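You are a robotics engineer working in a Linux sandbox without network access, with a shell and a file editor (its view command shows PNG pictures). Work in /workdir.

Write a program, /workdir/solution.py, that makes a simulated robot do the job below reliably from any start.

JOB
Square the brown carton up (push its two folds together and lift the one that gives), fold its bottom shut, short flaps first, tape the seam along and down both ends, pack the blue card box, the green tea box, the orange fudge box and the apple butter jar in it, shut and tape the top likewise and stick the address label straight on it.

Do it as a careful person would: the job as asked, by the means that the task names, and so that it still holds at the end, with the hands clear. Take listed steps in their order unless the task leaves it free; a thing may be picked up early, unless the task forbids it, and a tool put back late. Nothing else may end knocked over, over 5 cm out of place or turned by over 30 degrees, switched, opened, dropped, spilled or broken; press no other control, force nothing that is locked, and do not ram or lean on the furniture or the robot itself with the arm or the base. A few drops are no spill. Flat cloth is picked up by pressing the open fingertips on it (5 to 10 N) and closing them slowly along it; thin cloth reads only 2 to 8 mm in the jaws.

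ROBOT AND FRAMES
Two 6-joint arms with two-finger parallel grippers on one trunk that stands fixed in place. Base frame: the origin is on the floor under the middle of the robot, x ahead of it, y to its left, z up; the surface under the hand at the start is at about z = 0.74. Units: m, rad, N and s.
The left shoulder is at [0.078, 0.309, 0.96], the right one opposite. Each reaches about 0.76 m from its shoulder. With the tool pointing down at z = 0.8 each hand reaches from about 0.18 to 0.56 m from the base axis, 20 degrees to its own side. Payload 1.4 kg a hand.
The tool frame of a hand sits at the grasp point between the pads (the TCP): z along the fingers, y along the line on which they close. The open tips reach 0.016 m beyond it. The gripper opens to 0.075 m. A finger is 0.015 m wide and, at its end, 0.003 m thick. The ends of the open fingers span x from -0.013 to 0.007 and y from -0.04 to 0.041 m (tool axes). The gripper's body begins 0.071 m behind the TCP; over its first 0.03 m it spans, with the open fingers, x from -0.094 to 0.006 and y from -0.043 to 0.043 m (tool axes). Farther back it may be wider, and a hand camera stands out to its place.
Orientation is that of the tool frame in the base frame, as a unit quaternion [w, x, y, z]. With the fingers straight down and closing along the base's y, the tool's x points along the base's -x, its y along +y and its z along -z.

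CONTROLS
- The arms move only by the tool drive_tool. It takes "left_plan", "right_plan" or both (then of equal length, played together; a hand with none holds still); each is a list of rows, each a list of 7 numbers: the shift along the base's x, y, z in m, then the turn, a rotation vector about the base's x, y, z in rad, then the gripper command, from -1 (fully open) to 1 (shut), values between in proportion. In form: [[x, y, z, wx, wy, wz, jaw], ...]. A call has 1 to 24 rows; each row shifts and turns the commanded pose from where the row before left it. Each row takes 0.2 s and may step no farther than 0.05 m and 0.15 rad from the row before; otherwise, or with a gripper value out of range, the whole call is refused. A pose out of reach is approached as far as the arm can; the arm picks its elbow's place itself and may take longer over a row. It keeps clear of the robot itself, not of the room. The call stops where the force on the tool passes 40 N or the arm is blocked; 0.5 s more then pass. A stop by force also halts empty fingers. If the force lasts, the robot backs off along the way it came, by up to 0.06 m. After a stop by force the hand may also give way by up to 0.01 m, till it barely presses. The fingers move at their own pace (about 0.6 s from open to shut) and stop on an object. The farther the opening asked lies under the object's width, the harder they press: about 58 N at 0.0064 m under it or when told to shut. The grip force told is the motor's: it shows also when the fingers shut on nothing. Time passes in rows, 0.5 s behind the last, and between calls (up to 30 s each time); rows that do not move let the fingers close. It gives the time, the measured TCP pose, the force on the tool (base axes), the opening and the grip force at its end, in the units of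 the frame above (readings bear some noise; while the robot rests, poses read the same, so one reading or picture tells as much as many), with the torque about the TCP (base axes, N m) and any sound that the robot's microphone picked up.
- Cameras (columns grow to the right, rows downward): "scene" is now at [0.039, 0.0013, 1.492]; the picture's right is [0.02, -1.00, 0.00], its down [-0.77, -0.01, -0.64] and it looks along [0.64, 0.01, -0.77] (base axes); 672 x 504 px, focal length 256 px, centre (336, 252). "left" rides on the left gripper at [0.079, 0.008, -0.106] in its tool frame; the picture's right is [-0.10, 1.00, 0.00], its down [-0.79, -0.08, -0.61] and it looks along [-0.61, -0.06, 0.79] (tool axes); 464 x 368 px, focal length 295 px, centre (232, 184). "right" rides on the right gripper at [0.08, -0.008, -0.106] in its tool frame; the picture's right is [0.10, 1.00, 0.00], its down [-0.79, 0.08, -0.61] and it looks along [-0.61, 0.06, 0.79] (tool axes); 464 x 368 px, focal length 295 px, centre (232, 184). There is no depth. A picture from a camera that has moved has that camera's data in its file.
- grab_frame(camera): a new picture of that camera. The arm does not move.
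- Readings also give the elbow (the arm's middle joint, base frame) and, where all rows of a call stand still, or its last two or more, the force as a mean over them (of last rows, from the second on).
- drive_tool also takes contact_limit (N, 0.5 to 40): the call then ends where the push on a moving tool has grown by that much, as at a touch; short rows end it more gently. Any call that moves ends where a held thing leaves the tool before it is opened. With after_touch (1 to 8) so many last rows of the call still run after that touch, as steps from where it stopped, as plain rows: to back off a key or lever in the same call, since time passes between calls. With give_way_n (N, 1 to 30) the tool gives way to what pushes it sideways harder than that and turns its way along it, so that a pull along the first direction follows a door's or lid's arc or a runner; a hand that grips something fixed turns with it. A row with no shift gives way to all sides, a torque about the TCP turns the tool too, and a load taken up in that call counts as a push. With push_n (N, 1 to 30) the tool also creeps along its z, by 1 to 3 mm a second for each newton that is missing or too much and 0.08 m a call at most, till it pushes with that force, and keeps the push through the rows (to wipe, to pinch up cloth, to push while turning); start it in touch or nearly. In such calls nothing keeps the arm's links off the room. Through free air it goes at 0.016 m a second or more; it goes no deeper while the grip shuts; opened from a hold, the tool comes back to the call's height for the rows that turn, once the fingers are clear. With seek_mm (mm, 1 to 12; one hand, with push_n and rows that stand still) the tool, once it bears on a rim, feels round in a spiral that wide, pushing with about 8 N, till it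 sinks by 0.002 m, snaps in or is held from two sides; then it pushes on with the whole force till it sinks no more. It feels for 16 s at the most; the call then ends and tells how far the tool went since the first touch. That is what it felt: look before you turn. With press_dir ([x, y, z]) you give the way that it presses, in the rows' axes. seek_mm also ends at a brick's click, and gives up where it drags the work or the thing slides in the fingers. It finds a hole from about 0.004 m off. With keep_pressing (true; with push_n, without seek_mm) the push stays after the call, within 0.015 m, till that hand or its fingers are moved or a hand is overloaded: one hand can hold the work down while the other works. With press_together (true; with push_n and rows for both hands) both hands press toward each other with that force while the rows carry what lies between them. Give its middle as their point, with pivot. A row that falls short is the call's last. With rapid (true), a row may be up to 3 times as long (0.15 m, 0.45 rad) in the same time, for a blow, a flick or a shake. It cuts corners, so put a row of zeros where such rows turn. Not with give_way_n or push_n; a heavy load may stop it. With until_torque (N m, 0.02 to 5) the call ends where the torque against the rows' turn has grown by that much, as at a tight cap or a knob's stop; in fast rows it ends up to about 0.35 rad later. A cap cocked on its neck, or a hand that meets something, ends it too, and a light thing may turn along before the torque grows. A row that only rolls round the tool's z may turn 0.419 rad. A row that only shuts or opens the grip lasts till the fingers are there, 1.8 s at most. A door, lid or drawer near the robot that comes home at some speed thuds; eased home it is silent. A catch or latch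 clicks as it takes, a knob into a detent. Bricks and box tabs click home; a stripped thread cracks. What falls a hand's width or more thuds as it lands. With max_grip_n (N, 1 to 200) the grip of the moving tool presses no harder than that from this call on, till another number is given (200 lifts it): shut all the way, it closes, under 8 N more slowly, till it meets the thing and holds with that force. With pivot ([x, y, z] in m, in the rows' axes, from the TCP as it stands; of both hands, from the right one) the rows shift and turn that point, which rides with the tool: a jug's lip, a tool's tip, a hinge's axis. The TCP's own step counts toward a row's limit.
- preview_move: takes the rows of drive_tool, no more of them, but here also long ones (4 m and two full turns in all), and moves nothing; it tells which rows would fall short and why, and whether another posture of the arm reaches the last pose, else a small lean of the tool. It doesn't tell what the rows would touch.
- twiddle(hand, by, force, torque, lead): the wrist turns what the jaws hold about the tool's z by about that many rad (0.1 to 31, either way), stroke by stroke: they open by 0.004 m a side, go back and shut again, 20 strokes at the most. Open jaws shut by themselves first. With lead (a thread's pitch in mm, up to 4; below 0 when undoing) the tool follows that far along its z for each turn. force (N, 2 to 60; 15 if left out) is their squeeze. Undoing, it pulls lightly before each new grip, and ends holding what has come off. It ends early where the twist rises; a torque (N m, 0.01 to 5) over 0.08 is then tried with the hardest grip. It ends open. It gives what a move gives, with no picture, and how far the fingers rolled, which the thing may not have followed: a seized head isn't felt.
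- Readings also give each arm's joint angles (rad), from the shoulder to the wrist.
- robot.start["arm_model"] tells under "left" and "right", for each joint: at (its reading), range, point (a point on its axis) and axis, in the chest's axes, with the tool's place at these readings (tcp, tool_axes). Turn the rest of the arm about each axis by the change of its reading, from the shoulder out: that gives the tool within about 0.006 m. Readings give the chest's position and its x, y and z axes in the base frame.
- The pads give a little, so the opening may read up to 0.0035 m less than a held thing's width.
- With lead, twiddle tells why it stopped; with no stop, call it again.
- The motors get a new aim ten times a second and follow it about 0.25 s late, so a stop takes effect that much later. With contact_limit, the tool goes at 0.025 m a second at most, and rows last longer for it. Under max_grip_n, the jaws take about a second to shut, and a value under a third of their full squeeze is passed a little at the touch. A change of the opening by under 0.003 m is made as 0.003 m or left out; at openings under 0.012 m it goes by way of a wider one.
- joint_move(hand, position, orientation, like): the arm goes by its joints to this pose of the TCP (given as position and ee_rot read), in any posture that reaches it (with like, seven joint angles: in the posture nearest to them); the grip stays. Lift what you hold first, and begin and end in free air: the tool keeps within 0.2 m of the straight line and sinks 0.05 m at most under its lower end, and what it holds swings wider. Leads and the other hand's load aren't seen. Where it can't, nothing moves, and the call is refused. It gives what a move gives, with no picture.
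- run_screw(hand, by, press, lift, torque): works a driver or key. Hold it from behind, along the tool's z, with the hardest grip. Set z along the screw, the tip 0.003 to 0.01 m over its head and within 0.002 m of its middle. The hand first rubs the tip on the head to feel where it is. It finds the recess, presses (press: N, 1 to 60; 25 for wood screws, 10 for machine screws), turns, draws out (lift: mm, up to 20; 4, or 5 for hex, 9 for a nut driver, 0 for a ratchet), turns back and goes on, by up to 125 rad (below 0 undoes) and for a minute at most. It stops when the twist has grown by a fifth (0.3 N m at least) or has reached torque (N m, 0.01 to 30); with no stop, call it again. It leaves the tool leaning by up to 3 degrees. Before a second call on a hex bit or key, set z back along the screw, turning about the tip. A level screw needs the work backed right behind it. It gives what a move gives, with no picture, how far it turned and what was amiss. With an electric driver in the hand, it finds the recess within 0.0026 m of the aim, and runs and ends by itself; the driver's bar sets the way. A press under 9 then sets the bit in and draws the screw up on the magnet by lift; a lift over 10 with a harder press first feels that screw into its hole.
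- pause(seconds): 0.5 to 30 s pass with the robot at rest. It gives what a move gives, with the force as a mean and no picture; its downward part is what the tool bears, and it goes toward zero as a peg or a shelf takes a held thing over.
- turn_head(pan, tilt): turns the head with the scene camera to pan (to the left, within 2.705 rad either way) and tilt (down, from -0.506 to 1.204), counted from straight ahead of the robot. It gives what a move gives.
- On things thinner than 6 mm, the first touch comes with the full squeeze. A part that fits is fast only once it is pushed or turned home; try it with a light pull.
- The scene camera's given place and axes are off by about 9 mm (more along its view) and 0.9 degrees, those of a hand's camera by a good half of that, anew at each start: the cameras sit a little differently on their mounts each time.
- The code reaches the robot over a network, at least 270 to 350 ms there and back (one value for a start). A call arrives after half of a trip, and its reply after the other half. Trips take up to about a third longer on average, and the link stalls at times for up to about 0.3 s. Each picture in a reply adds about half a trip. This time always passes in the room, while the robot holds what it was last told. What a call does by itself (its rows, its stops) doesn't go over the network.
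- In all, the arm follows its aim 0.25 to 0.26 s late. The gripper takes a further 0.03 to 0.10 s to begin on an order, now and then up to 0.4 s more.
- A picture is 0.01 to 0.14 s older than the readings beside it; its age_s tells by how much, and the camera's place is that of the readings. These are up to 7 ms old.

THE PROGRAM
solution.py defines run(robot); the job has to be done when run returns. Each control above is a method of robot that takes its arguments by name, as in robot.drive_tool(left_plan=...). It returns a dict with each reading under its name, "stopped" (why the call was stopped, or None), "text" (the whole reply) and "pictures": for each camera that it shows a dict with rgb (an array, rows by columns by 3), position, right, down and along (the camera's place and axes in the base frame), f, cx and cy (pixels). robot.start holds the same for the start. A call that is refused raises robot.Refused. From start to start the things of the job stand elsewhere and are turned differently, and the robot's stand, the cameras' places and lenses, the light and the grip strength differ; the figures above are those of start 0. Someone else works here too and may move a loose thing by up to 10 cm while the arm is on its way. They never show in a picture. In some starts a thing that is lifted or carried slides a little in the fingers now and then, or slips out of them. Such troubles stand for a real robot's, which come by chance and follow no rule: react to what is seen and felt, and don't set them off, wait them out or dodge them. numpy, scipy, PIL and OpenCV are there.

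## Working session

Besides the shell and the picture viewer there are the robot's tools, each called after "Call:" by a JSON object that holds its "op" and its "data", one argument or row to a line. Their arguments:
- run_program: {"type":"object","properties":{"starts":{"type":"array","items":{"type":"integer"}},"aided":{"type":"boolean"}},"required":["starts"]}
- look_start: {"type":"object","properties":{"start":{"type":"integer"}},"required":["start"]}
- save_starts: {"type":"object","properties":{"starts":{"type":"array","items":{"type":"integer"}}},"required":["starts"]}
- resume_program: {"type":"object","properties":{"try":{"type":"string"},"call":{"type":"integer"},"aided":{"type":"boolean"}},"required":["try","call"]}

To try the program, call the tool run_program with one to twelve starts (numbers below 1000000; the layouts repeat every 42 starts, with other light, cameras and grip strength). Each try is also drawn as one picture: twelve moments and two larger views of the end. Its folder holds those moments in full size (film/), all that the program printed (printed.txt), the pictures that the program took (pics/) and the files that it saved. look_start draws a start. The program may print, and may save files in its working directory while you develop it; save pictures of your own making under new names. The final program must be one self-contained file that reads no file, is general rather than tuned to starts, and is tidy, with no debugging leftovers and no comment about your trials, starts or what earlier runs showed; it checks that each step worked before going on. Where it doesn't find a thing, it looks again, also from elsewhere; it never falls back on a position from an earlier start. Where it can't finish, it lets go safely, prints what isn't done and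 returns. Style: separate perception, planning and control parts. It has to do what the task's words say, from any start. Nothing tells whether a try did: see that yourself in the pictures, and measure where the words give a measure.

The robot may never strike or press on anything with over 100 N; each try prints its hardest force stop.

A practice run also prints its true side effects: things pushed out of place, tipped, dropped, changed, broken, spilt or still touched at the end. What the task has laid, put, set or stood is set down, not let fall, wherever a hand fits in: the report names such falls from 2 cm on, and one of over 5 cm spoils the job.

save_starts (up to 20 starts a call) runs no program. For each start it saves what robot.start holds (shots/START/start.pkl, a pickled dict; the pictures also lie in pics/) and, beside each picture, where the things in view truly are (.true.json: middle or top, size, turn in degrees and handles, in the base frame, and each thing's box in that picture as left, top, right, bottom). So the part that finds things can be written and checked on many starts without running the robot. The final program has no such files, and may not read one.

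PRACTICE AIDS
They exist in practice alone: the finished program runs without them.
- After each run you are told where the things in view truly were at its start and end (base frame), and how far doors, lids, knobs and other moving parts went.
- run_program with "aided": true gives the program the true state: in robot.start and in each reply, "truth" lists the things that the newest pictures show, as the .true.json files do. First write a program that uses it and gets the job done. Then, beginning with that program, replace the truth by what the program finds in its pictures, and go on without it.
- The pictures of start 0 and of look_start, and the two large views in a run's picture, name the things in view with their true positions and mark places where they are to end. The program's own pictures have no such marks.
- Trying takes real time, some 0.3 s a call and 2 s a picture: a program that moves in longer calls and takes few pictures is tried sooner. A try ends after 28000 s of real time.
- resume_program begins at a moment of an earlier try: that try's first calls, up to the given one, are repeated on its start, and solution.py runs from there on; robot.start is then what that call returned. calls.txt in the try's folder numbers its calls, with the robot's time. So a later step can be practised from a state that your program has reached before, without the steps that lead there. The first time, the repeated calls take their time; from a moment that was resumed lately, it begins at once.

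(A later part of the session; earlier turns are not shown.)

```bash
cd /workdir && cat > t_self.py <<'E'
import core as c, dv, numpy as np, pickle, sys, glob
from core import *
c.ROBOT=None; c.DevJob=type('DevJob',(Job,),{}); c.DevEye=type('DevEye',(Eye,),{})
for d in sorted(glob.glob('runs/%s_start*'%sys.argv[1])):
    ch=pickle.load(open(d+'/checks.pkl','rb')); job,errors=loads(list(ch.values())[-1][1])
    for a,e in zip(ARMS,errors): a.errors=e
    R=[]
    for k in pickle.load(open(d+'/calls.pkl','rb')):
        if k[1]!='drive_tool' or k[0]<55: continue
        o=[]
        for ideal in (True,False):
            (a,ra),(b,rb)=[arm.balls(dv.joints(k[2],arm),k[2][arm.name+'_finger_gap'],ideal=ideal) for arm in ARMS]
            D=length(a[:,None]-b)-ra[:,None]-rb; o+=[D.min()*1000,*np.unravel_index(D.argmin(),D.shape)]
        R.append((*o,k[0],[n for n,v in ch.items() if v[0]<k[0]][-1]))
    out=[]
    for st in ('tape the bottom','tape the top'):
        r=[x for x in R if x[-1]==st]
        if r: r=min(r); out.append('%d: ideal %.0f (%d,%d) true %.0f (%d,%d)'%(r[6],*r[:6]))
    r=min(x for x in R if 'tape the' not in x[-1])
    print(d[-3:],*out,'| %s %d ideal %.0f (%d,%d) true %.0f'%(r[7][:14],r[6],*r[:4]))
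print(len(HAND))
E
OMP_NUM_THREADS=1 python t_self.py 110; OMP_NUM_THREADS=1 python t_self.py 109
```

```text
102 517: ideal 51 (35,0) true 63 (44,0) 1025: ideal 52 (35,0) true 64 (35,0) | fold the top s 924 ideal 35 (3,1) true 47
103 365: ideal 53 (36,24) true 59 (36,24) 775: ideal 52 (44,1) true 57 (44,1) | fold the top s 669 ideal 35 (9,1) true 45
104 406: ideal 68 (30,0) true 63 (30,0) 840: ideal 55 (44,1) true 57 (44,1) | fold the botto 351 ideal 23 (15,27) true 26
105 404: ideal 46 (44,0) true 59 (44,0) 1040: ideal 43 (35,0) true 61 (35,1) | fold the top s 851 ideal 24 (5,1) true 48
106 398: ideal 57 (30,0) true 65 (30,0) 819: ideal 48 (30,0) true 58 (30,0) | fold the top s 722 ideal 37 (5,1) true 47
107 425: ideal 53 (44,0) true 57 (44,0) 853: ideal 57 (44,0) true 62 (44,0) | fold the botto 364 ideal 40 (15,27) true 42
108 390: ideal 55 (44,0) true 62 (44,0) 797: ideal 55 (44,1) true 59 (44,1) | fold the top s 735 ideal 35 (15,27) true 44
109 384: ideal 45 (44,0) true 58 (44,0) 855: ideal 48 (36,24) true 59 (36,24) | fold the botto 323 ideal 31 (15,27) true 43
110 406: ideal 57 (44,0) true 60 (44,0) 888: ideal 61 (44,0) true 64 (44,1) | fold the top s 787 ideal 39 (5,1) true 43
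111 412: ideal 54 (17,1) true 82 (17,1) 802: ideal 56 (25,0) true 76 (25,0) | fold the top s 742 ideal 48 (3,27) true 55
112 384: ideal 60 (44,0) true 62 (44,0) 776: ideal 46 (30,0) true 57 (30,0) | fold the top s 723 ideal 38 (15,27) true 42
132 | fold the botto 300 ideal 44 (5,1) true 51
33
100 419: ideal 66 (44,0) true 61 (44,0) 844: ideal 62 (36,24) true 63 (44,1) | square the car 190 ideal 24 (39,30) true 40
101 430: ideal 59 (30,0) true 79 (30,0) 888: ideal 50 (36,24) true 49 (36,24) | fold the botto 369 ideal 41 (3,27) true 55
t90 | make room 90 ideal 286 (36,36) true 287
t91 396: ideal 53 (30,0) true 61 (30,0) 817: ideal 46 (30,0) true 57 (30,0) | fold the botto 336 ideal 21 (15,27) true 27
t92 433: ideal 49 (44,0) true 58 (44,0) 838: ideal 50 (44,0) true 60 (44,0) | fold the top s 777 ideal 33 (15,27) true 43
t93 404: ideal 65 (44,0) true 64 (35,1) 812: ideal 61 (44,1) true 61 (44,1) | fold the botto 341 ideal 43 (15,27) true 42
t94 425: ideal 49 (30,0) true 59 (30,0) 932: ideal 43 (30,0) true 53 (30,0) | fold the top s 830 ideal 39 (5,1) true 50
t95 398: ideal 49 (36,24) true 52 (36,24) 823: ideal 56 (36,24) true 58 (36,24) | square the car 182 ideal 28 (39,30) true 37
t96 573: ideal 47 (30,0) true 68 (30,0) | square the car 329 ideal 34 (24,0) true 37
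t97 | square the car 234 ideal 50 (39,30) true 51
t98 379: ideal 52 (44,0) true 58 (44,0) 833: ideal 52 (36,24) true 59 (36,24) | fold the botto 318 ideal 21 (15,27) true 28
t99 420: ideal 53 (44,0) true 59 (44,0) 827: ideal 57 (36,24) true 61 (36,24) | fold the top s 762 ideal 34 (15,27) true 40
33
```

```bash
cd /workdir && cat > t_self2.py <<'E'
import core as c, dv, numpy as np, pickle, sys, glob
from core import *
c.ROBOT=None; c.DevJob=type('DevJob',(Job,),{}); c.DevEye=type('DevEye',(Eye,),{})
held=in_hand(Gun(0,0,0),GUN_GRASP)
for d in sorted(glob.glob('runs/109_start*')+glob.glob('runs/110_start*')):
    ch=pickle.load(open(d+'/checks.pkl','rb')); job,errors=loads(list(ch.values())[-1][1])
    for a,e in zip(ARMS,errors): a.errors=e
    R=[]
    for k in pickle.load(open(d+'/calls.pkl','rb')):
        if k[1]!='drive_tool' or k[0]<55: continue
        st=[n for n,v in ch.items() if v[0]<k[0]][-1]
        if 'tape the' not in st or abs(k[2]['right_finger_gap']-.0218)>.002: continue
        o=[]
        for ideal in (True,False):
            (a,ra),(b,rb)=[arm.balls(dv.joints(k[2],arm),k[2][arm.name+'_finger_gap'],held if arm is RIGHT else None,ideal=ideal) for arm in ARMS]
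            D=length(a[:,None]-b)-ra[:,None]-rb; o+=[D.min()*1000,*np.unravel_index(D.argmin(),D.shape)]
        R.append((*o,k[0],st))
        if d.endswith('105') and k[0] in (953,954,955,1038,1137): print(k[0],np.int32(o))
    out=[]
    for st in ('tape the bottom','tape the top'):
        r=[x for x in R if x[-1]==st]
        if r: r=min(r); out.append('%d: ideal %.0f (%d,%d) true %.0f (%d,%d)'%(r[6],*r[:6]))
    print(d[-3:],*out)
print(len(held))
E
OMP_NUM_THREADS=1 python t_self2.py
```

```text
100 420: ideal 29 (42,33) true 25 (43,33) 843: ideal 27 (42,33) true 23 (43,33)
101 440: ideal 6 (36,33) true 15 (36,33) 897: ideal 3 (30,49) true 22 (30,49)
t90
t91 405: ideal 9 (36,33) true 15 (36,33) 831: ideal 8 (0,63) true 22 (0,63)
t92 437: ideal 16 (43,35) true 24 (43,35) 828: ideal 13 (1,61) true 34 (1,61)
t93 405: ideal 28 (43,35) true 21 (43,35) 803: ideal 25 (1,61) true 31 (1,61)
t94 435: ideal 19 (36,33) true 18 (36,33) 945: ideal 15 (0,63) true 25 (0,63)
t95 399: ideal 6 (36,33) true 19 (36,33) 825: ideal 5 (36,33) true 18 (36,33)
t96 584: ideal 20 (30,83) true 28 (36,33)
t97
t98 380: ideal 20 (42,33) true 24 (42,33) 834: ideal 6 (36,33) true 21 (36,33)
t99 411: ideal 9 (1,61) true 22 (1,61) 829: ideal 13 (36,33) true 19 (36,33)
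102 520: ideal 6 (43,33) true 20 (42,33) 1026: ideal 16 (43,33) true 30 (17,89)
103 365: ideal 9 (36,33) true 17 (36,33) 766: ideal 17 (3,61) true 27 (1,61)
104 416: ideal 13 (36,33) true 16 (36,33) 840: ideal 21 (42,33) true 24 (42,33)
953 [ 8 43 33 24 43 33]
954 [ 4 43 33 22 43 33]
955 [ 4 43 33 23 43 33]
1038 [ 3 43 33 21 43 33]
1137 [ 5 43 33 24 43 33]
105 405: ideal 5 (43,33) true 21 (42,33) 1040: ideal 2 (43,33) true 20 (43,33)
106 407: ideal 16 (36,33) true 16 (36,33) 820: ideal 19 (0,61) true 28 (0,61)
107 416: ideal 17 (3,61) true 28 (1,61) 845: ideal 14 (3,61) true 25 (1,61)
108 391: ideal 15 (43,33) true 21 (43,33) 796: ideal 18 (43,33) true 25 (42,33)
109 385: ideal 11 (42,33) true 22 (42,33) 855: ideal 6 (36,33) true 17 (36,33)
110 407: ideal 21 (43,33) true 23 (43,33) 888: ideal 25 (43,33) true 27 (43,33)
111 404: ideal 19 (43,33) true 26 (43,33) 812: ideal 20 (43,35) true 25 (43,35)
112 385: ideal 25 (42,33) true 28 (43,33) 788: ideal 16 (36,33) true 21 (36,33)
132
68
```

```bash
cd /workdir && cat > t_press.py <<'E'
import dv,sys
from core import *
job=dv.check(sys.argv[1],'tape the top'); S=job.scene; carton=S.carton; room=S.room(S.gun,carton)
plan=plan_taping(carton,GUN_GRASP,room); rim=carton.rim
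top=replace(carton, near=90, right=90, far=90, left=90).boxes()[:8]; room=room.touching(*top)
A=choices((15,30,45,60,75,90),(35,45,58,70,78),range(0,360,30),(0.025,0.05,0.075),(0.06,))
toward,tilt,roll,y,x=A
press=Path(LEFT, vectors(x, y, V(0.035, 0.008, 0.002)), Rz(toward) @ tilted(-tilt, 0, roll), 0,downward([0, 0, 20])).within(rim)
gun = plan.paths[4][-1:] + plan.paths[5][:1]
m=press.aims()[1].min(-1); ok=np.flatnonzero(m>.02); q=press[ok].joints()[0]
c0=room.clearance(LEFT,q).min(-1); c1=Room([],[]).beside(gun.divided([4])).clearance(LEFT,q).min(-1); c2=Room([],[]).beside(*plan.paths[6:8]).clearance(LEFT,q[:,-1:]).min(-1); c3=Room([],[]).beside(plan.paths[8]).clearance(LEFT,q[:,-1:]).min(-1)
cur=np.argmin(np.abs(q-plan.paths[-1].joints()[0]).sum((1,2)))
for i in [cur,*np.argsort(-np.minimum(np.minimum(c0,c1),np.minimum(c2,c3)))[:10]]: print(A[:,ok[i],0]*[1,1,1,1000,1000],'m%.2f'%m[ok[i]],np.int32(V(c0[i],c1[i],c2[i],c3[i])*1000))
E
OMP_NUM_THREADS=1 python t_press.py 110_start105;OMP_NUM_THREADS=1 python t_press.py 109_start95
```

```text
[ 60.  58. 210.  50.  60.] m0.76 [32  7 10 13]
[ 45.  78. 240.  75.  60.] m0.25 [13  8 12 30]
[ 60.  78. 210.  50.  60.] m0.53 [15  8 15 23]
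[ 60.  70. 210.  50.  60.] m0.61 [22  8 13 21]
[ 45.  58. 210.  75.  60.] m0.59 [26  7 11 26]
[ 60.  58. 210.  50.  60.] m0.76 [32  7 10 13]
[ 60.  78. 240.  75.  60.] m0.48 [13  7 11 14]
[45. 45.  0. 75. 60.] m0.13 [23  7 11 17]
[ 60.  78. 210.  75.  60.] m0.50 [23  7 11 23]
[ 60.  70. 210.  75.  60.] m0.58 [27  7 10 20]
[ 60.  58. 210.  75.  60.] m0.74 [34  7 10 15]
[ 60.  58. 210.  50.  60.] m0.75 [32  8  7 13]
[ 60.  78. 210.  50.  60.] m0.53 [15  8 12 23]
[ 60.  70. 210.  50.  60.] m0.60 [23  8 11 20]
[ 45.  58. 210.  75.  60.] m0.54 [24  8 11 26]
[ 60.  78. 240.  75.  60.] m0.48 [16  8 11 14]
[45. 45.  0. 75. 60.] m0.11 [23  7 11 17]
[ 60.  58. 210.  50.  60.] m0.75 [32  8  7 13]
[ 60.  78. 210.  75.  60.] m0.50 [24  7 11 23]
[ 60.  70. 210.  75.  60.] m0.58 [27  7 11 21]
[ 60.  58. 210.  75.  60.] m0.74 [34  7  9 15]
[ 60.  70. 210.  25.  60.] m0.62 [23  8  5 18]
```

```bash
cd /workdir && for f in runs/{09[5-9],10*,110}_start*/log.txt; do awk -v f=$f '/^#/{s=$2" "$3" "$4} /MOVED/{print substr(f,6,13), s, "|", $0}' $f; done 2>/dev/null | awk '{k=substr($1,5) $2 $3 $4 $8; if(!(k in S)){S[k]=1; print}}' | cut -c1-100; sed -n 1,175p src/30_things.py
```

```text
095_start42/l pack the orange |  c 528 orange MOVED 3,1,0 
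095_start42/l fold the top |  c 724 carton MOVED 22,5,-14 
095_start47/l tape the bottom |  c 364 tape g MOVED 78,27,-12 
095_start51/l fold the top |  c 767 carton MOVED 11,3,-6 
095_start52/l fold the top |  c 783 carton MOVED 19,2,-9 
095_start52/l tape the top |  c 1013 tape g MOVED 106,15,-4 
095_start54/l fold the bottom |  c 353 carton MOVED 20,5,-8 
095_start54/l tape the bottom |  c 413 tape g MOVED -3,6,7 
095_start56/l fold the top |  c 744 carton MOVED 18,4,-10 
098_start62/l pack the orange |  c 558 orange MOVED -32,55,-0 
098_start65/l make room 53 |  c 104 orange MOVED 5,-2,-3 
098_start65/l pack the orange |  c 744 orange MOVED 6,0,3 
100_start67/l pack the orange |  c 561 orange MOVED -1,2,0 
106_start78/l pack the blue |  c 533 blue c MOVED -38,-69,-3 
106_start81/l pack the apple |  c 608 apple  MOVED 42,652,-11 
106_start84/l pack the orange |  c 670 orange MOVED 15,-4,1 
109_start100/ pack the orange |  c 567 orange MOVED 5,1,-1 
109_start96/l make room 189 |  c 231 blue c MOVED 0,-1,-0 
109_start96/l pack the blue |  c 767 blue c MOVED 7,1,-26 
109_start98/l pack the orange |  c 579 orange MOVED -4,1,3 
110_start102/ pack the apple |  c 820 apple  MOVED -0,6,89 
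110_start107/ pack the orange |  c 575 orange MOVED -1,1,2 
110_start110/ pack the blue |  c 476 blue c MOVED -0,-1,0 
110_start110/ pack the green |  c 557 green  MOVED 68,36,-1 
# ======================================================================================
# Things
# ======================================================================================

def disc(radius, *heights):
    angles = np.arange(0, 360, 22.5)
    return np.vstack([vectors(radius * cosd(angles), radius * sind(angles), z) for z in heights])


@dataclass(frozen=True)
class Thing:
    """Something that stands on the table: boxes give its bulk, hulls its outline in a picture."""
    x: float
    y: float
    yaw: float

    @property
    def frame(self):
        return Frame.level(self.x, self.y, self.yaw)

    def boxes(self):
        raise NotImplementedError

    def hulls(self):
        return [box.corners() for box in self.boxes()]

    def holes(self):
        return []

    def points(self, spacing=0.04):
        return np.vstack([box.points(spacing) for box in self.boxes()])

    def apart(self, other):
        return np.hypot(self.x - other.x, self.y - other.y)

    def is_near(self, other, distance, angle):
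        return self.apart(other) < distance and abs(self.yaw - other.yaw) < angle

    def toward(self, other, shares):
        """Frames on the way to the place of another."""
        return Frame.level(self.x + (other.x - self.x) * shares, self.y + (other.y - self.y) * shares,
                           self.yaw + (other.yaw - self.yaw) * shares)


@dataclass(frozen=True)
class Table(Thing):
    """Its frame lies in the middle of the near edge."""
    DEPTH, WIDTH = 0.65, 1.2

    def boxes(self):
        return [self.frame.box((0, -self.WIDTH / 2, -0.03), (self.DEPTH, self.WIDTH / 2, 0))]

    def hulls(self):
        return [self.boxes()[0].corners()[1::2]]

    def inset(self, points):
        """How far points lie within the edges."""
        x, y, _ = np.moveaxis(self.frame.local(points), -1, 0)
        return np.min([x, self.DEPTH - x, self.WIDTH / 2 - np.abs(y)], 0)


@dataclass(frozen=True)
class Leaflet(Thing):
    """A board that leans away from the robot; its frame lies on its foot."""
    WIDTH, HEIGHT, LEAN = 0.42, 0.297, 28

    def boxes(self):
        return [self.frame.child(NIL, Ry(self.LEAN)).box((-0.004, -self.WIDTH / 2, 0),
                                                         (0.05, self.WIDTH / 2, self.HEIGHT))]

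    def hulls(self):
        return [self.frame.child(NIL, Ry(self.LEAN)).box((0, -self.WIDTH / 2, 0),
                                                         (0, self.WIDTH / 2, self.HEIGHT)).corners()]


LABEL = V(0.114, 0.076, 0)


@dataclass(frozen=True)
class Feeder(Thing):
    """The label lies on top and juts out toward the frame's -x."""
    name = 'label feeder'
    HALF, HEIGHT, LABEL_AT = 0.0565, 0.075, -0.026

    def boxes(self):
        return [self.frame.box((-self.HALF, -self.HALF, 0), (self.HALF, self.HALF, self.HEIGHT)), self.label()]

    def label(self):
        return Box(self.frame.at(self.LABEL_AT, 0, self.HEIGHT), self.frame.axes, LABEL / 2)

    def hulls(self):
        return [self.boxes()[0].corners()]

    def holes(self):
        return [self.label().corners()]


@dataclass(frozen=True)
class Label(Thing):
    """The label on the shut carton, with its long side along the frame's y."""

    def boxes(self):
        return [Box(self.frame.at(0, 0, Carton.WALL + Carton.CARD), self.frame.axes, LABEL[[1, 0, 2]] / 2)]


@dataclass(frozen=True)
class Good(Thing):
    """A box that is to be packed; it is taken across its width."""
    name: str
    size: tuple
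    tint: tuple                         # log of red over green and of green over blue
    tolerance: tuple                    # spread in hue and least share of the tint's strength

    SPINS, LEAST_DEPTH = (0, 180), 0    # from which sides, and how far down at least, it can be taken

    @property
    def width(self):
        return self.size[1]

    def boxes(self):
        long, wide, high = self.size
        return [self.frame.box((-long / 2, -wide / 2, 0), (long / 2, wide / 2, high))]

    def turns(self, step):
        """Angles by which it is worth turning."""
        return np.arange(-90, 91, step)

    def rolled(self):
        long, wide, high = self.size
        return replace(self, size=(long, high, wide))

    def fallen(self):
        return self


class Jar(Good):
    SPINS = range(0, 360, 30)

    def turns(self, step):
        return V(0, -45, 45)

    def hulls(self):
        """Only the lid."""
        long, _, high = self.size
        return [self.frame.place(disc(long / 2, high - 0.011, high))]

    def fallen(self):
        return FallenJar(**vars(self))


class FallenJar(Good):
    """The jar when it may lie any way round. It is as wide as it is high, and is handled like a cube."""
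    SPINS, LEAST_DEPTH = range(0, 360, 90), 0.03

    def hulls(self):
        across = disc(self.width / 2, -self.width / 2, self.width / 2)
        return [self.frame.child(self.width / 2 * UP, Ry(90)).place(across)]


GOODS = [Good(0, 0, 0, 'blue card box', (0.09, 0.058, 0.02), (-0.33, -0.55), (0.5, 0.3)),
         Good(0, 0, 0, 'green tea box', (0.1, 0.052, 0.038), (-0.42, 0.46), (0.5, 0.22)),
         Good(0, 0, 0, 'orange fudge box', (0.075, 0.048, 0.03), (0.62, 0.8), (0.4, 0.5)),
         Jar(0, 0, 0, 'apple butter jar', (0.048, 0.048, 0.048), (0.17, 0.63), (0.27, 0.4))]


@dataclass(frozen=True)
class Gun(Thing):
    """The tape gun on its side; its frame lies under the roller, with x from handle to roller."""
    name, width = 'tape gun', 0.022     # as its handle reads in the jaws
    ROLL = V(-0.105, 0.06, 0)
    MIDDLE = 0.029                      # height of the tape's and the handle's middle
    WEIGHT, CENTRE = 4.5, V(-0.155, 0.05, MIDDLE)

    def recentred(self, yaw):
        """The gun as if it had turned from the given yaw about its middle, not about the roller."""
```

```bash
cd /workdir && cat > t_132.py <<'E'
import dv,sys,why,core
from core import *
job=dv.check('110_start132','fold the bottom'); S=job.scene; print(S.feeder,S.leaflet,job.places.upturned); why.on()
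for x,y,w in ((.45,-.21,34),(.45,-.208,40),(.436,-.206,44)):
    c=replace(S.carton,x=x,y=y,yaw=w,shear=90); room=S.room(S.carton); print(x,y,w)
    try:
        short=core.plan_short_flaps(c,room); core.plan_long_flaps(replace(c,near=SPRUNG),room,short.paths[2]); core.plan_taping(c,GUN_GRASP,room)
    except Setback as e: print(e)
E
OMP_NUM_THREADS=1 python t_132.py
```

```text
Feeder(x=np.float64(0.4917699268741342), y=np.float64(0.012400517599978695), yaw=np.float64(0.547114453921445)) Leaflet(x=np.float64(0.6502898608053835), y=np.float64(-0.25499424496414497), yaw=np.float64(-9.515051794687905)) Carton(x=np.float64(0.45000000000000007), y=np.float64(-0.21000000000000002), yaw=34, standing=True, shear=90, near=0.0, right=0.0, far=0.0, left=0.0, tail_shut=False)
0.45 -0.21 34
left variant [ 0. 70.] of 6 own 0.0 margin 1.00 (ph 2) phase 2 key 0 0.019 ('touch', 4) [-0.  -0.  -0.1]
right variant [45. 20. 18. 50.] of 2 own 2.2 margin 0.26 (ph 0) phase 2 key 5 0.006 ('touch', 6) [-0.1 -0.  -0.1]
right variant [-10.  33.] of 6 own 0.7 margin 0.17 (ph 0) phase 2 key 0 0.035 ('touch', 1) [-0.  0. -0.]
left variant [-30. -56.] of 11 own 2.7 margin 0.50 (ph 0) phase 2 key 0 0.018 ('arm', 0) [-0.1 -0.  -0.1]
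right variant [45.] of 3 own 0.0 margin 0.44 (ph 2) phase 7 key 2 0.062 ('box', 1) held
left variant [ 45.   58.  330.    0.1] of 78 own 0.4 margin 0.19 (ph 0) phase 0 key 0 0.017 ('arm', 0) [0. 0. 0.]
0.45 -0.208 40
left variant [ 0. 70.] of 6 own 0.0 margin 0.97 (ph 2) phase 2 key 0 0.019 ('touch', 4) [-0.  -0.  -0.1]
right variant [45. 20. 18. 50.] of 2 own 2.2 margin 0.10 (ph 0) phase 2 key 5 0.006 ('touch', 6) [-0.1 -0.  -0.1]
right variant [-20.  33.] of 3 own 2.8 margin 0.23 (ph 0) phase 1 key 9 0.029 ('touch', 1) [-0.  0. -0.]
left variant [-30. -56.] of 12 own 2.7 margin 0.73 (ph 0) phase 2 key 0 0.005 ('arm', 0) [-0.1 -0.  -0.1]
the left hand has no room for the move
0.436 -0.206 44
left variant [ 0. 70.] of 6 own 0.0 margin 0.93 (ph 0) phase 2 key 0 0.019 ('touch', 4) [-0.  -0.  -0.1]
right no reach: best variant 53 phase 0 key 0 margin 0.02 [-0.2  0.6  0.9  1.5  0.7 -2. ]
the right hand has no reach for the move
```

```bash
cd /workdir && cat > t_drift.py <<'E'
import core as c, dv, numpy as np, pickle, sys, glob
from core import *
c.ROBOT=None; c.DevJob=type('DevJob',(Job,),{}); c.DevEye=type('DevEye',(Eye,),{})
R=[[],[]]
for d in sorted(glob.glob('runs/109_start*')+glob.glob('runs/110_start*')+glob.glob('runs/106_start*')):
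    ch=pickle.load(open(d+'/checks.pkl','rb'))
    for r,st,p in zip(R,('tape the bottom','tape the top'),('upturned','upright')):
        if st in ch:
            job,errors=loads(ch[st][1]); a,b=job.scene.carton,getattr(job.places,p); r.append(((a.x-b.x)*1000,(a.y-b.y)*1000,a.yaw-b.yaw))
for r in R: print(len(r),np.mean(r,0),np.std(r,0),np.min(r,0),np.max(r,0))
E
OMP_NUM_THREADS=1 python t_drift.py
cat > t_marg.py <<'E'
from t_places import *
S=scene(int(sys.argv[1])); room=Room([],[])
def t(c):
    try:
        short=plan_short_flaps(c,room)
    except Setback: return 'S'
    try: p=plan_near_flap(c,room,short.paths[2])+plan_long_flaps(replace(c,near=SPRUNG),room,short.paths[2])
    except Setback: return 'L'
    try: p+=plan_taping(c,GUN_GRASP,room)
    except Setback: return 'T'
    return '%.0f'%(p.cost+short.cost)
Y=range(18,55,4); print('          ',*['%3d'%w for w in Y])
for x,y in ((.44,-.11),(.47,-.11),(.45,-.13),(.45,-.17),(.45,-.21),(.42,-.21),(.42,-.13)): print('%.2f %.2f'%(x,y),*['%3s'%t(Carton(x,y,w,standing=True,shear=90)) for w in Y])
E
OMP_NUM_THREADS=1 python t_marg.py 0
```

```text
33 [ 3.1 -0.5  2.9] [3.  3.5 1.1] [ -1.7 -11.1  -0.6] [12.3  5.8  5.1]
29 [-0.3  2.8 -0.1] [3.4 4.1 0.9] [-7.3 -3.9 -2. ] [ 5.2 12.4  2. ]
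            18  22  26  30  34  38  42  46  50  54
0.44 -0.11   T   T   T   T  15  13  14  16  17   L
0.47 -0.11   T   T   T   T   T  15  17  16   S   S
0.45 -0.13   T   T   T   T  15  14  16  16   L   S
0.45 -0.17   T   T   T  16  14  17  18   L   S   S
0.45 -0.21   T   T  17  19  19  21   L   S   S   S
0.42 -0.21   L   T  19  18  23  26   L   S   S   S
0.42 -0.13   T   T   T  16  14  15  19  20  23   L
```

```bash
cd /workdir && python - <<'E'
from ed import *
between('65',"    def sealing(carton, later):","    turn = plan_turning(replace(upturned",'''    def sealing(carton, spins, later):
        """Sealing at a place to which the carton can be raised, and at which it may spin a little as it is folded."""
        lying = replace(carton, x=0.45, y=min(-0.21, carton.y - 0.07), yaw=0, standing=False)
        plan_raising(lying, carton, scene.room(scene.leaflet, *loose))
        plan = plan_sealing(carton, table, room)
        risks = sum(not is_feasible(plan_sealing, replace(carton, yaw=carton.yaw + spin), table, room) for spin in spins)
        return plan + Plan(cost=later.cost + 12 * risks)

    def at_bottom(carton):
        tube = Carton(0.48, min(-0.12, carton.y), 5)
        return sealing(carton, (-1, 7), plan_tumble(replace(carton, **SHUT), tube, Room([], [])))

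    def at_top(carton):
        return sealing(carton, (-4, 4), plan_stowing(GOODS[1], carton, room)
                       + plan_labelling(scene.feeder, replace(carton, **SHUT), scene.room(scene.feeder, *loose)))

    work, yaws = Carton(0.43, -0.12, 38, standing=True, shear=90), range(29, 42, 3)
    upturned, bottom = cheapest(around(work, XS, YS, yaws, (0.05, 0.05, 10)), at_bottom, 30)
    upright, top = cheapest(around(replace(work, x=0.45, tail_shut=True), XS, YS, yaws, (0.06, 0.06, 10)), at_top, 30)
''')
E
grep -n "turn = plan_turning" -B4 -A2 src/65_places.py; python build.py; (OMP_NUM_THREADS=1 timeout 550 python t_places.py 6 0 1 21 18 26 14 &) ; OMP_NUM_THREADS=1 timeout 550 python t_places.py 17 36 29 31 13 10 25 27; sleep 5
```

```text
91-
92-    work, yaws = Carton(0.43, -0.12, 38, standing=True, shear=90), range(29, 42, 3)
93-    upturned, bottom = cheapest(around(work, XS, YS, yaws, (0.05, 0.05, 10)), at_bottom, 30)
94-    upright, top = cheapest(around(replace(work, x=0.45, tail_shut=True), XS, YS, yaws, (0.06, 0.06, 10)), at_top, 30)
95:    turn = plan_turning(replace(upturned, **SHUT), upright, table, room)[1]
96-    options = around(replace(start, x=0.45, y=-0.14, yaw=0), np.arange(0.395, 0.53, 0.01), np.arange(-0.29, -0.02, 0.02),
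97-                     range(-20, 16, 5), (0.1, 0.1, 25))
17 Pr L568,256 c9 40 -17  -5 | 42 -13  35 | 42  -9  35      q9 g2 55 -63  20 clear  pack BGOA 73s
 6 Pr L638,203 c5 42 -27  -8 | 45 -19  29 | 47 -21  35 stay g1 q5 55 -66  20 clear aLbL pack BGOa 111s
36 Pr L588,208 c7 42 -15   0 | 42 -13  35 | 44 -11  35      g1 q7 58 -53  40 clear aLbL pack BGOa 66s
 0  L746,215 c1 49 -22  -7 | 45 -13  35 | 47 -11  38 stay q2 g2 60 -63  20 clear bL pack BGOA 58s
29 Pr L608,211 c3 44 -15  -5 | 44 -11  38 | 45 -13  35      g1 q3 50 -53  40 clear aL pack bGOA 58s
 1 Pr L640,204 c2 46 -17   0 | 44 -11  38 | 47 -11  38      g1 q2 55 -61  20 clear aL pack BGOA 56s
31 Pr L601,217 c5 43 -17   0 | 44 -11  38 | 45 -11  35      g1 q5 55 -58  20 clear  pack bGOA 56s
21 Pr L640,194 c2 46 -17   0 | 44 -11  38 | 47 -11  38      g1 q2 50 -63  20 clear aLbL pack BGOa 66s
13  L635,270 c9 41 -29  -6 | 44 -17  32 | 47 -13  38 stay q9 g2 58 -66  20 clear gLaLbL pack BGOA 75s
18  L755,215 c2 49 -19   0 | 47 -13  38 | 47 -15  35      q2 g2 58 -66  20 clear oLgLbLaL pack BGOA 60s
10  L727,194 c7 47 -27   0 | 44 -11  38 | 47 -13  38 stay q7 g2 58 -66  20 clear gLaLbL pack bGOA 65s
26  L789,183 c2 49 -19   0 | 45 -15  32 | 47 -15  35      q2 g2 60 -63  20 clear gLaR pack BGOA 59s
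25 Pr L631,196 c3 45 -17   0 | 44 -11  38 | 47 -11  38      g1 q3 58 -53  30 clear  pack bGOA 56s
14 Pr L640,234 c8 44 -19   5 | 44 -11  38 | 47 -13  35      g1 q8 55 -66  20 clear  pack bGOA 63s
27 Pr L622,207 c3 45 -17   0 | 44 -11  38 | 47 -13  35      g1 q3 55 -58  30 clear oL pack BGoa 57s
```

```bash
cd /workdir && cat > t_marg.py <<'E'
from t_places import *
S=scene(int(sys.argv[1])); S.leaflet=replace(S.leaflet,x=max(S.leaflet.x,min(.64,S.leaflet.x+.036))); loose=[S.carton,S.gun,*S.goods.values()]; room=S.room(*loose)
def t(c):
    try:
        short=plan_short_flaps(c,room)
    except Setback: return 'S'
    try: p=plan_near_flap(c,room,short.paths[2])+plan_long_flaps(replace(c,near=SPRUNG),room,short.paths[2])
    except Setback: return 'L'
    try: T=plan_taping(c,GUN_GRASP,room)
    except Setback: return 'T'
    cl=Room([],[]).beside(*T.paths[6:9]).clearance(LEFT,T.paths[-1].joints()[0][-1:]).min()
    try: l='%.0f'%(plan_stowing(GOODS[1], c, room)+plan_labelling(S.feeder, replace(c, **SHUT), S.room(S.feeder, *loose))).cost
    except Setback: l='X'
    if not is_feasible(plan_raising,replace(c, x=0.45, y=min(-0.21, c.y - 0.07), yaw=0, standing=False),c,S.room(S.leaflet,*loose)): l+='R'
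    if not is_feasible(plan_steadying,c,c,room): l+='Y'
    return '%.0f/%.0f/%s'%(p.cost+short.cost+T.cost,cl*1000,l)
Y=range(29,51,3); print('          ',*['%8d'%w for w in Y])
for x,y in ((.435,-.11),(.45,-.11),(.465,-.11),(.45,-.13),(.465,-.13),(.465,-.15)): print('%.2f %.2f'%(x,y),*['%8s'%t(Carton(x,y,w,standing=True,shear=90,tail_shut=True)) for w in Y])
E
OMP_NUM_THREADS=1 python t_marg.py 1
```

```text
                 29       32       35       38       41       44       47       50
0.43 -0.11   20/3/4   18/5/4  17/12/4  17/12/4  18/12/4  22/18/4  21/18/4  22/11/4
0.45 -0.11        T   17/5/4  15/12/4  14/12/4  14/15/4  18/18/4  18/18/4  19/11/4
0.47 -0.11        T   16/1/4   14/5/4   12/8/4  13/12/4  16/12/4  18/18/4  21/11/4
0.45 -0.13   19/1/4   16/8/4  15/12/4  15/12/4  19/12/4  19/18/4  19/11/4        L
0.47 -0.13        T   15/4/4  12/12/4  13/12/4  17/15/4  17/18/4  19/18/4        L
0.47 -0.15        T   14/8/4   14/9/4  17/12/4  17/12/4  18/18/4        L        L
```

```bash
cd /workdir && python - <<'E'
from ed import *
sub('65',"(-1, 7)","(-5, 8)")
sub('65',"(-4, 4)","(-8, 5)")
E
python build.py; (OMP_NUM_THREADS=1 timeout 550 python t_places.py 6 0 1 21 18 26 14 &) ; OMP_NUM_THREADS=1 timeout 550 python t_places.py 17 36 29 31 13 10 25 27; sleep 5
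```

```text
17 Pr L568,256 c9 40 -17  -5 | 42 -13  35 | 42  -9  38      q9 g2 55 -63  20 clear  pack BGOA 55s
 6 Pr L638,203 c5 42 -27  -8 | 45 -19  29 | 45 -19  35 stay g1 q5 55 -66  20 clear aLbL pack bGOa 82s
36 Pr L588,208 c7 42 -15   0 | 42 -13  35 | 44 -11  38      g1 q7 58 -53  40 clear aLbL pack bGOA 48s
 0  L746,215 c1 49 -22  -7 | 45 -13  38 | 47 -13  38 stay q2 g2 60 -63  20 clear bL pack BGOA 46s
29 Pr L608,211 c3 44 -15  -5 | 44 -11  38 | 45 -13  38      g1 q3 50 -53  40 clear aL pack bGOA 44s
 1 Pr L640,204 c2 46 -17   0 | 44 -11  38 | 47 -11  41      g1 q2 55 -61  20 clear aL pack BGOA 44s
31 Pr L601,217 c5 43 -17   0 | 44 -11  38 | 45 -11  38      g1 q5 55 -58  20 clear  pack bGOA 44s
21 Pr L640,194 c2 46 -17   0 | 44 -11  38 | 47 -11  41      g1 q2 50 -63  20 clear aLbL pack BGOa 46s
13  L635,270 c9 41 -29  -6 | 44 -17  35 | 47 -13  38 stay q9 g2 58 -66  20 clear gLaLbL pack BGOA 56s
18  L755,215 c2 49 -19   0 | 47 -13  38 | 47 -13  38      q2 g2 58 -66  20 clear oLgLbLaL pack BGOA 47s
10  L727,194 c7 47 -27   0 | 44 -11  38 | 47 -13  38 stay q7 g2 58 -66  20 clear gLaLbL pack bGOA 47s
26  L789,183 c2 49 -19   0 | 47 -13  38 | 47 -13  38      q2 g2 60 -63  20 clear gLaR pack (g)(a)BGOA 45s
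25 Pr L631,196 c3 45 -17   0 | 44 -11  38 | 47 -13  38      g1 q3 58 -53  30 clear  pack bGOA 43s
14 Pr L640,234 c8 44 -19   5 | 44 -11  38 | 47 -13  38      g1 q8 55 -66  20 clear  pack bGOA 49s
27 Pr L622,207 c3 45 -17   0 | 44 -11  38 | 45 -11  38      g1 q3 55 -58  30 clear oL pack B(o)(a)GOA 45s
```

```bash
cd /workdir && sed -n 400,503p src/60_scripts.py; grep -B1 -A28 "# pack the blue" runs/110_start105/log.txt | cut -c1-110
```

```text
def good_grasp(good, spin, lean, left=0.0, deepest=0.022):
    depth = max(min(good.size[2] - 0.004, deepest), good.LEAST_DEPTH) - 0.03 * np.abs(sind(left)) * (good.size[2] < 0.03)
    turn = Rz(spin) @ tilted(lean, left)
    return Frame(vectors(0, 0, good.size[2] - depth) - turn @ TIP, turn)


def with_held(plan, good):
    """The plan of taking a good and carrying it, with the good in the hand on its middle paths."""
    take = plan.paths[0]
    held = Frame(take.tcp()[-1], take.turns[-1]).local(good.points(0.03))
    plan.paths[1:-1] = [replace(path, held=held) for path in plan.paths[1:-1]]
    return plan


def plan_move(arm, good, target, room):
    """Take a good across its width and set it down elsewhere. Jaws that come askew turn it square."""
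    leans = (0, 15, 30, 45, 55, -15, -30, -45)
    skews = [[0], [0]] if isinstance(good, Jar) else [(0, -18, 18), (0, -8, 8)]
    spin, lean, askew, left = choices(good.SPINS, leans, *skews)
    meeting, grasp = good_grasp(good, spin + askew, lean, left), good_grasp(good, spin, lean, left)
    gap = min(OPEN, good.width + 0.024)
    plan = choose((lean / 30) ** 2 + (askew / 12) ** 2 + (left / 6) ** 2,
                  (room, grasping(arm, good.frame, meeting, gap, 0.07, 0)),
                  (room, grasping(arm, good.frame, meeting, 0, 0.07)),
                  (room, grasping(arm, target.frame, grasp, 0, 0.07, 0)),
                  (room, grasping(arm, target.frame, grasp, gap, 0, 0.07)))
    return with_held(plan, good) + sweep(room, target.points())


# The goods go into two stacks, which leave room for the right short flap to be bent inward. For each: how far
# beyond the seam its middle is, how far it juts out to the left of the hand, how that leans, and what it lies on.
STOWAGE = {'blue card box': (0.04, 0, 20, None), 'green tea box': (-0.032, 0.012, 0, None),
           'orange fudge box': (-0.032, 0.016, 0, 'green tea box'), 'apple butter jar': (0.042, 0, 16, 'blue card box')}


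def packing_grasp(good, spin):
    grasp = good_grasp(good, spin, 0, deepest=0.014)
    return Frame(grasp.at(-STOWAGE[good.name][1], 0, 0), grasp.axes)


def plan_stowing(good, carton, room):
    """The right hand, which fits the carton only lengthwise, enters at the middle and goes over to a wall."""
    across, jut, lean, under = STOWAGE[good.name]
    floor = 0.008 + sum(below.size[2] for below in GOODS if below.name == under) + good.width / 2 * sind(lean)
    over = Carton.WALL + Carton.FLAP + 0.025 - floor
    more, = choices((0, 6, 12, 18))

    def phase(gap, shares, rises):
        leans = lean * np.interp(rises, (0.07, over), (1, 0.4)) + more * ramp(rises, 0.03, over)
        frames = carton.frame.child(vectors(across * shares, 0.01 + jut, floor + rises), Ry(-leans) @ Rz(-90))
        return room, grasping(RIGHT, frames, packing_grasp(good, 0), gap, 0)
    return choose((more / 12) ** 2, phase(0, V(0.3, 0.4, 1, 1), V(over, 0.07, 0.03, 0)),
                  phase(good.width + 0.01, V(1, 1, 0.4, 0.3) - V(0, 0.01, 0, 0) * lean, V(0, 0.025, 0.07, over)))


def plan_packing(good, carton, room):
    """Take a good from the table and stow it."""
    spin, = choices(good.SPINS)
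    grasp, outside = packing_grasp(good, spin), room.holding(*carton.boxes())
    plan = choose(0 * spin, (outside, grasping(RIGHT, good.frame, grasp, min(OPEN, good.width + 0.024), 0.07, 0)),
                  (outside, grasping(RIGHT, good.frame, grasp, 0, 0.07)))
    return with_held(plan + plan_stowing(good, carton, room), good)


def plan_labelling(feeder, carton, room):
    """The left hand draws the label off and lays it beside the seam; the right holds it while the left lets go."""
    rim, top = carton.rim.child(V(0, 0, Carton.CARD / 2)), carton.boxes()
    askew, roll, half, lean = choices((0, 15, -15, 30, -30, 45), (-90, 90), (-1, 1), (78, 68, 58))
    hold = vectors(-LABEL[0] / 2 + 0.016, 0.018 * sind(askew) * 2, 0)

    def at_feeder(gap, back, up):
        turn = Rz(-askew) @ tilted(lean, 0, roll)
        points = hold + vectors(-np.array(back) * cosd(askew), np.array(back) * sind(askew), up)
        return room.holding(*top).touching(feeder.boxes()[0]), Path(LEFT, points, turn, gap).within(feeder.label())

    def at_carton(gap, back, up):
        label = rim.child(vectors(0.032 * half, 0.008, 0), Rz(-90))
        points = hold + vectors(-np.array(back) * cosd(askew), np.array(back) * sind(askew), up)
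        return (room.holding(feeder.boxes()[0]).touching(*top),
                Path(LEFT, points, Rz(-askew) @ tilted(68, 0, roll), gap).within(label))
    plan = choose((askew / 15) ** 2 + (roll > 0) / 2 + ((78 - lean) / 10) ** 2,
                  at_feeder(0.026, (0.05, 0.036, 0), (0.03, 0, 0)),
                  at_feeder(0, (0.01, 0.03, 0.05, 0.05), (0.003, 0.013, 0.043, 0.11)),
                  at_carton(0, (-0.014, -0.014, -0.008, -0.003, 0), (0.11, 0.068, 0.04, 0.02, 0.007)),
                  at_carton(0.009, (0, 0.03, 0.06), (0.011, 0.014, 0.06)))
    laid = plan.paths[2][-1:]
    spot = rim.at(np.sign(rim.local(laid.points[0])[0]) * 0.032, -0.025, 0)
    return plan + plan_dabs([spot], room.holding(feeder.boxes()[0]).touching(*top).beside(laid))


def plan_dabs(spots, room):
    """The right hand's shut fingers press on one spot after another; rubbing would drag the carton along."""
    lean, left, roll = choices((15, 30, 40, -30), (0, 15), (0, 45, 90, -45, -90))
    points = np.concatenate([spot + np.outer((0.018, 0.002, 0, 0, 0.002, 0.018), UP) for spot in spots])
    points[[0, -1], 2] += 0.025
    path = Path(RIGHT, points, tilted(lean, left, roll), 0, downward(np.tile((0, 0, 7, 8, 0, 0), len(spots))))
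    return choose((lean / 60) ** 2, (room, path))


def plan_smoothing(label, carton, room):
    """Press the label down all over, from its middle outward."""
    along, across = np.repeat((-0.015, -0.045, 0.015, 0.045), 2), 0.022 * V(1, -1, -1, 1, 1, -1, -1, 1)
    return plan_dabs(label.frame.at(across, along, Carton.WALL + Carton.CARD), room.touching(*carton.boxes()))

 C 472 -106 38 up s90 [0 0 0 0]  ~ -0,-0,0 
# pack the blue card box 469 966s
 C 472 -106 38 up s90 [0 0 0 0]  ~ -0,-0,0 
 h 475 blue c r 0 x0
["right hand out of reach, approached as far as the arm can: row 1 (row 1: the arm would meet the robot's body
Trying to pack the blue card box: the right arm fell short.
 C 474 -104 37 up s90 [0 0 0 0]  ~ 1,-1,1 
 h 488 blue c r 6 x-6
["right hand out of reach, approached as far as the arm can: row 1 (row 1: the arm would meet the robot's body
Trying to pack the blue card box: the right arm fell short.
 C 474 -104 37 up s90 [0 0 0 0]  ~ 0,-0,1 
 h 500 blue c r 6 x-5
["right hand out of reach, approached as far as the arm can: row 1 (row 1: the arm would meet the robot's body
Trying to pack the blue card box: the right arm fell short.
 C 474 -104 37 up s90 [0 0 0 0]  ~ 0,-0,1 
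 h 512 green  l -2 x-1
 h 530 apple  l -3 x-7
Trying to pack the blue card box: there is no place for the blue card box.
 C 474 -104 37 up s90 [0 0 0 0]  ~ 0,-0,1 
 h 551 blue c r 5 x-6
Trying to pack the blue card box: the blue card box is not in the jaws as it should be.
 C 474 -104 37 up s90 [0 0 0 0]  ~ 0,-0,1 
 h 568 blue c r 5 x-6
["right hand out of reach, approached as far as the arm can: row 4 (row 4: the arm would meet the robot's body
Trying to pack the blue card box: the right arm fell short.
 C 474 -104 37 up s90 [0 0 0 0]  ~ 0,-0,1 
 h 579 blue c r 5 x-4
["right hand out of reach, approached as far as the arm can: row 1 (row 1: the arm would meet the robot's body
Trying to pack the blue card box: the right arm fell short.
 C 474 -104 37 up s90 [0 0 0 0]  ~ 0,-0,1 
```

```bash
cd /workdir && python t_call.py 110 105 472 478 r | cut -c1-220; python t_call.py 110 105 486 491 r | tail -n +2; python t_call.py 110 105 549 558 r| tail -n +2;  python t_call.py 110 105 587 600 r | tail -n +2; cat t_short.py
```

```text
{'blue': ('Good', (0.09, 0.058, 0.02), '221 -47 169'), 'gree': ('Good', (0.1, 0.052, 0.038), '381 196 11'), 'oran': ('Good', (0.075, 0.048, 0.03), '395 311 134'), 'appl': ('Jar', (0.048, 0.048, 0.048), '308 81 -0')} 472 
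472 drive r 341,-279,1034 z83,42,-34 y-52,81,-25 g75.0 f0  
473 drive r 238,-47,855 z-31,45,-83 y-66,-72,-14 g75.0 f0  
474 drive r 218,-45,816 z-43,25,-86 y-50,-86,0 g75.0 f0  
475 pic
476 drive r 219,-45,781 z-43,25,-86 y-50,-86,0 g75.0 f0  
477 drive r 218,-45,773 z-43,25,-86 y-50,-86,0 g75.0 f0  
478 drive r 218,-45,773 z-43,25,-86 y-50,-86,0 g75.0 f0  
486 drive r 341,-383,907 z33,10,-93 y-70,69,-17 g75.0 f0  
487 drive r 263,-125,818 z-14,25,-95 y-56,-81,-13 g75.0 f0  
488 pic
489 drive r 261,-125,784 z-14,26,-95 y-55,-81,-14 g75.0 f0  
490 drive r 261,-125,779 z-14,26,-95 y-55,-81,-14 g75.0 f0  
491 drive r 261,-125,779 z-14,25,-95 y-55,-81,-14 g75.0 f0  
549 drive r 343,-382,906 z33,10,-93 y-69,69,-17 g74.8 f0  
550 drive r 265,-125,819 z-14,25,-95 y-56,-81,-13 g74.8 f0  
551 pic
552 drive r 263,-125,784 z-14,25,-95 y-55,-81,-13 g74.8 f0  
553 drive r 264,-124,749 z-13,26,-95 y-55,-81,-14 g74.8 f0  
554 drive r 264,-125,748 z-14,25,-95 y-55,-81,-13 g74.8 f0  
555 drive r 264,-123,748 z-14,26,-95 y-55,-81,-14 g67.3 f8  
556 drive r 264,-123,748 z-14,26,-95 y-55,-81,-14 g67.3 f8  
557 drive r 264,-123,748 z-14,26,-95 y-55,-81,-14 g67.3 f7  
558 drive r 264,-123,748 z-14,26,-95 y-55,-81,-14 g67.3 f8  
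587 pic
588 pic
589 drive r 92,-589,1037 z8,-60,-78 y99,6,5 g0.0 f41  
590 drive r 92,-589,1037 z8,-60,-78 y99,6,5 g0.0 f41  
591 drive r 92,-589,1037 z8,-60,-78 y99,6,5 g0.0 f41  
592 pic
593 drive r 92,-589,1037 z8,-60,-78 y99,6,5 g0.0 f41  
594 drive r 92,-589,1037 z8,-60,-78 y99,6,5 g0.0 f40  
595 drive r 92,-589,1037 z8,-60,-78 y99,6,5 g0.0 f41  
596 drive r 92,-589,1037 z8,-60,-78 y99,6,5 g0.0 f40  
597 drive r 92,-589,1037 z8,-60,-78 y99,6,5 g0.0 f41  
598 drive r 92,-589,1037 z8,-60,-78 y99,6,5 g0.0 f41  
599 drive r 92,-589,1038 z8,-60,-78 y99,6,5 g0.0 f41  
600 drive r 92,-589,1038 z8,-60,-78 y99,6,5 g0.0 f41  
import core as c, dv, numpy as np, pickle, sys
from core import *
run,s=sys.argv[1],int(sys.argv[2])
for st,L in dv.logs(run,s): pass
dv.view_of(L[-1])
K={k[0]:k for k in pickle.load(open(f'runs/{run}_start{s}/calls.pkl','rb'))}
for n in map(int,sys.argv[3:]):
    r=K[n][2]; B={}
    for a in ARMS:
        q=dv.joints(r,a); x,rad=B[a]=a.balls(q,r[a.name+'_finger_gap'],ideal=True)
        d=np.minimum(PLATFORM.distance(x),TRUNK.distance(x))-rad; i=np.argsort(d)[:4]
        print(n,a.name,np.round(q,2).tolist(),[(int(j),int(d[j]*1000),np.int32(x[j]*1000).tolist()) for j in i],len(HAND))
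    D=length(B[LEFT][0][:,None]-B[RIGHT][0])-B[LEFT][1][:,None]-B[RIGHT][1]; i,j=np.unravel_index(np.argsort(D,None)[:4],D.shape)
    print('  arms',[(int(a),int(b),int(D[a,b]*1000)) for a,b in zip(i,j)])
```

```bash
cd /workdir && python t_short.py 110 105 477 490 569 581| grep right; python t_obj.py 110 105 "blue card box" 468 640 2>&1 | tail -40 | cut -c1-120 | awk 'NR%2==1'; grep -A14 "h 579" runs/110_start105/log.txt | cut -c1-100; python t_pics.py 110 105 470 482 585 | tail -3
```

```text
477 right [0.87, 0.44, 2.12, 0.68, 1.09, -1.82] [(26, 1, [173, -75, 894]), (24, 11, [187, -55, 900]), (14, 14, [184, -73, 874]), (22, 29, [201, -88, 877])] 33
490 right [0.7, 0.16, 2.44, 0.45, 1.31, -1.9] [(26, 9, [181, -147, 882]), (24, 17, [194, -129, 892]), (14, 27, [197, -148, 866]), (22, 39, [211, -164, 875])] 33
569 right [0.89, 0.15, 2.39, 0.58, 1.6, -1.99] [(26, 0, [172, -148, 890]), (24, 1, [177, -125, 896]), (25, 16, [193, -67, 896]), (14, 20, [190, -147, 877])] 33
581 right [0.7, 0.15, 2.44, 0.46, 1.32, -1.84] [(26, 7, [179, -145, 885]), (24, 16, [193, -127, 895]), (14, 25, [195, -146, 869]), (22, 36, [208, -163, 878])] 33
601 drive l 264,-122,747 z-24,13,-96 y-3,-99,-12 g65.0 f10 r 92,-589,1038 z8,-60,-78 y99,6,5 g0.0 f40  
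603 drive l 257,-113,749 z-25,17,-95 y-4,-98,-16 g64.5 f9 r 92,-589,1038 z8,-60,-78 y99,6,5 g0.0 f40  
605 drive l 309,68,914 z-29,-13,-94 y67,-72,-11 g63.8 f14 r 92,-589,1038 z8,-60,-78 y99,6,5 g0.0 f40  
607 drive l 286,92,787 z-32,-4,-94 y63,-74,-18 g63.8 f14 r 92,-589,1038 z8,-60,-78 y99,6,5 g0.0 f41  
609 drive l 292,84,746 z-31,-7,-94 y63,-75,-15 g63.6 f12 r 92,-589,1038 z8,-60,-78 y99,6,5 g0.0 f40  
611 drive l 287,93,748 z-34,-5,-93 y62,-75,-19 g74.9 f0 r 92,-589,1038 z8,-60,-78 y99,6,5 g0.0 f40  
613 drive l 319,461,938 z26,-5,-96 y21,97,0 g0.0 f37 r 92,-589,1038 z8,-60,-78 y99,6,5 g0.0 f40  
615 pic scene 284,90,750 y26 t0
617 drive l 96,581,1023 z11,55,-82 y-99,12,-4 g0.0 f37 r 283,88,816 z0,0,-99 y-44,89,0 g74.8 f0  
619 drive l 96,581,1023 z11,55,-82 y-99,12,-4 g0.0 f38 r 283,97,784 z0,0,-99 y-44,89,0 g74.8 f0  
621 drive l 96,581,1023 z11,55,-82 y-99,12,-4 g0.0 f37 r 282,95,744 z0,0,-99 y-44,89,0 g74.8 f0  
623 drive l 96,581,1023 z11,55,-82 y-99,12,-4 g0.0 f37 r 282,94,743 z0,0,-99 y-44,89,0 g58.0 f15  
625 drive l 96,581,1023 z11,55,-82 y-99,12,-4 g0.0 f37 r 474,-90,946 z17,13,-97 y76,60,22 g58.0 f15  
627 drive l 96,581,1022 z11,55,-82 y-99,12,-5 g0.0 f37 r 475,-90,914 z21,15,-96 y76,59,26 g58.0 f15  
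629 drive l 96,581,1022 z11,55,-82 y-99,12,-5 g0.0 f37 r 481,-85,827 z28,21,-93 y73,57,35 g58.0 f15  
631 drive l 96,581,1022 z11,55,-82 y-99,12,-5 g0.0 f37 r 500,-73,768 z27,20,-93 y74,57,34 g58.0 f15  
633 drive l 96,581,1022 z11,55,-82 y-99,12,-5 g0.0 f37 r 490,-77,754 z24,18,-95 y75,58,30 g58.0 f14  
635 drive l 96,581,1022 z11,55,-82 y-99,12,-5 g0.0 f38 r 476,-89,953 z20,15,-96 y76,59,25 g67.9 f0  
637 drive l 96,581,1022 z11,55,-82 y-99,12,-5 g0.0 f37 r 91,-590,1038 z7,-61,-78 y99,5,5 g0.0 f38  
639 pic scene 491,-76,757 y-52 t0
 h 579 blue c r 5 x-4
["right hand out of reach, approached as far as the arm can: row 1 (row 1: the arm would meet the ro
Trying to pack the blue card box: the right arm fell short.
 C 474 -104 37 up s90 [0 0 0 0]  ~ 0,-0,1 
 h 592 blue c l -0 x-15
 h 618 blue c r 11 x7
# pack the green tea box 636 1369s
 C 475 -102 37 up s90 [0 0 0 0]  ~ -1,-0,0 
 h 641 green  l -4 x-1
 h 659 green  r 8 x-9
# pack the orange fudge box 678 1463s
 C 468 -107 36 up s90 [0 0 0 0]  ~ -0,-0,1 
 h 684 orange l -4 x-4
 h 702 orange r 11 x-8
Trying to pack the orange fudge box: stopped in row 4 (right hand): the held thing left the tool; th
```

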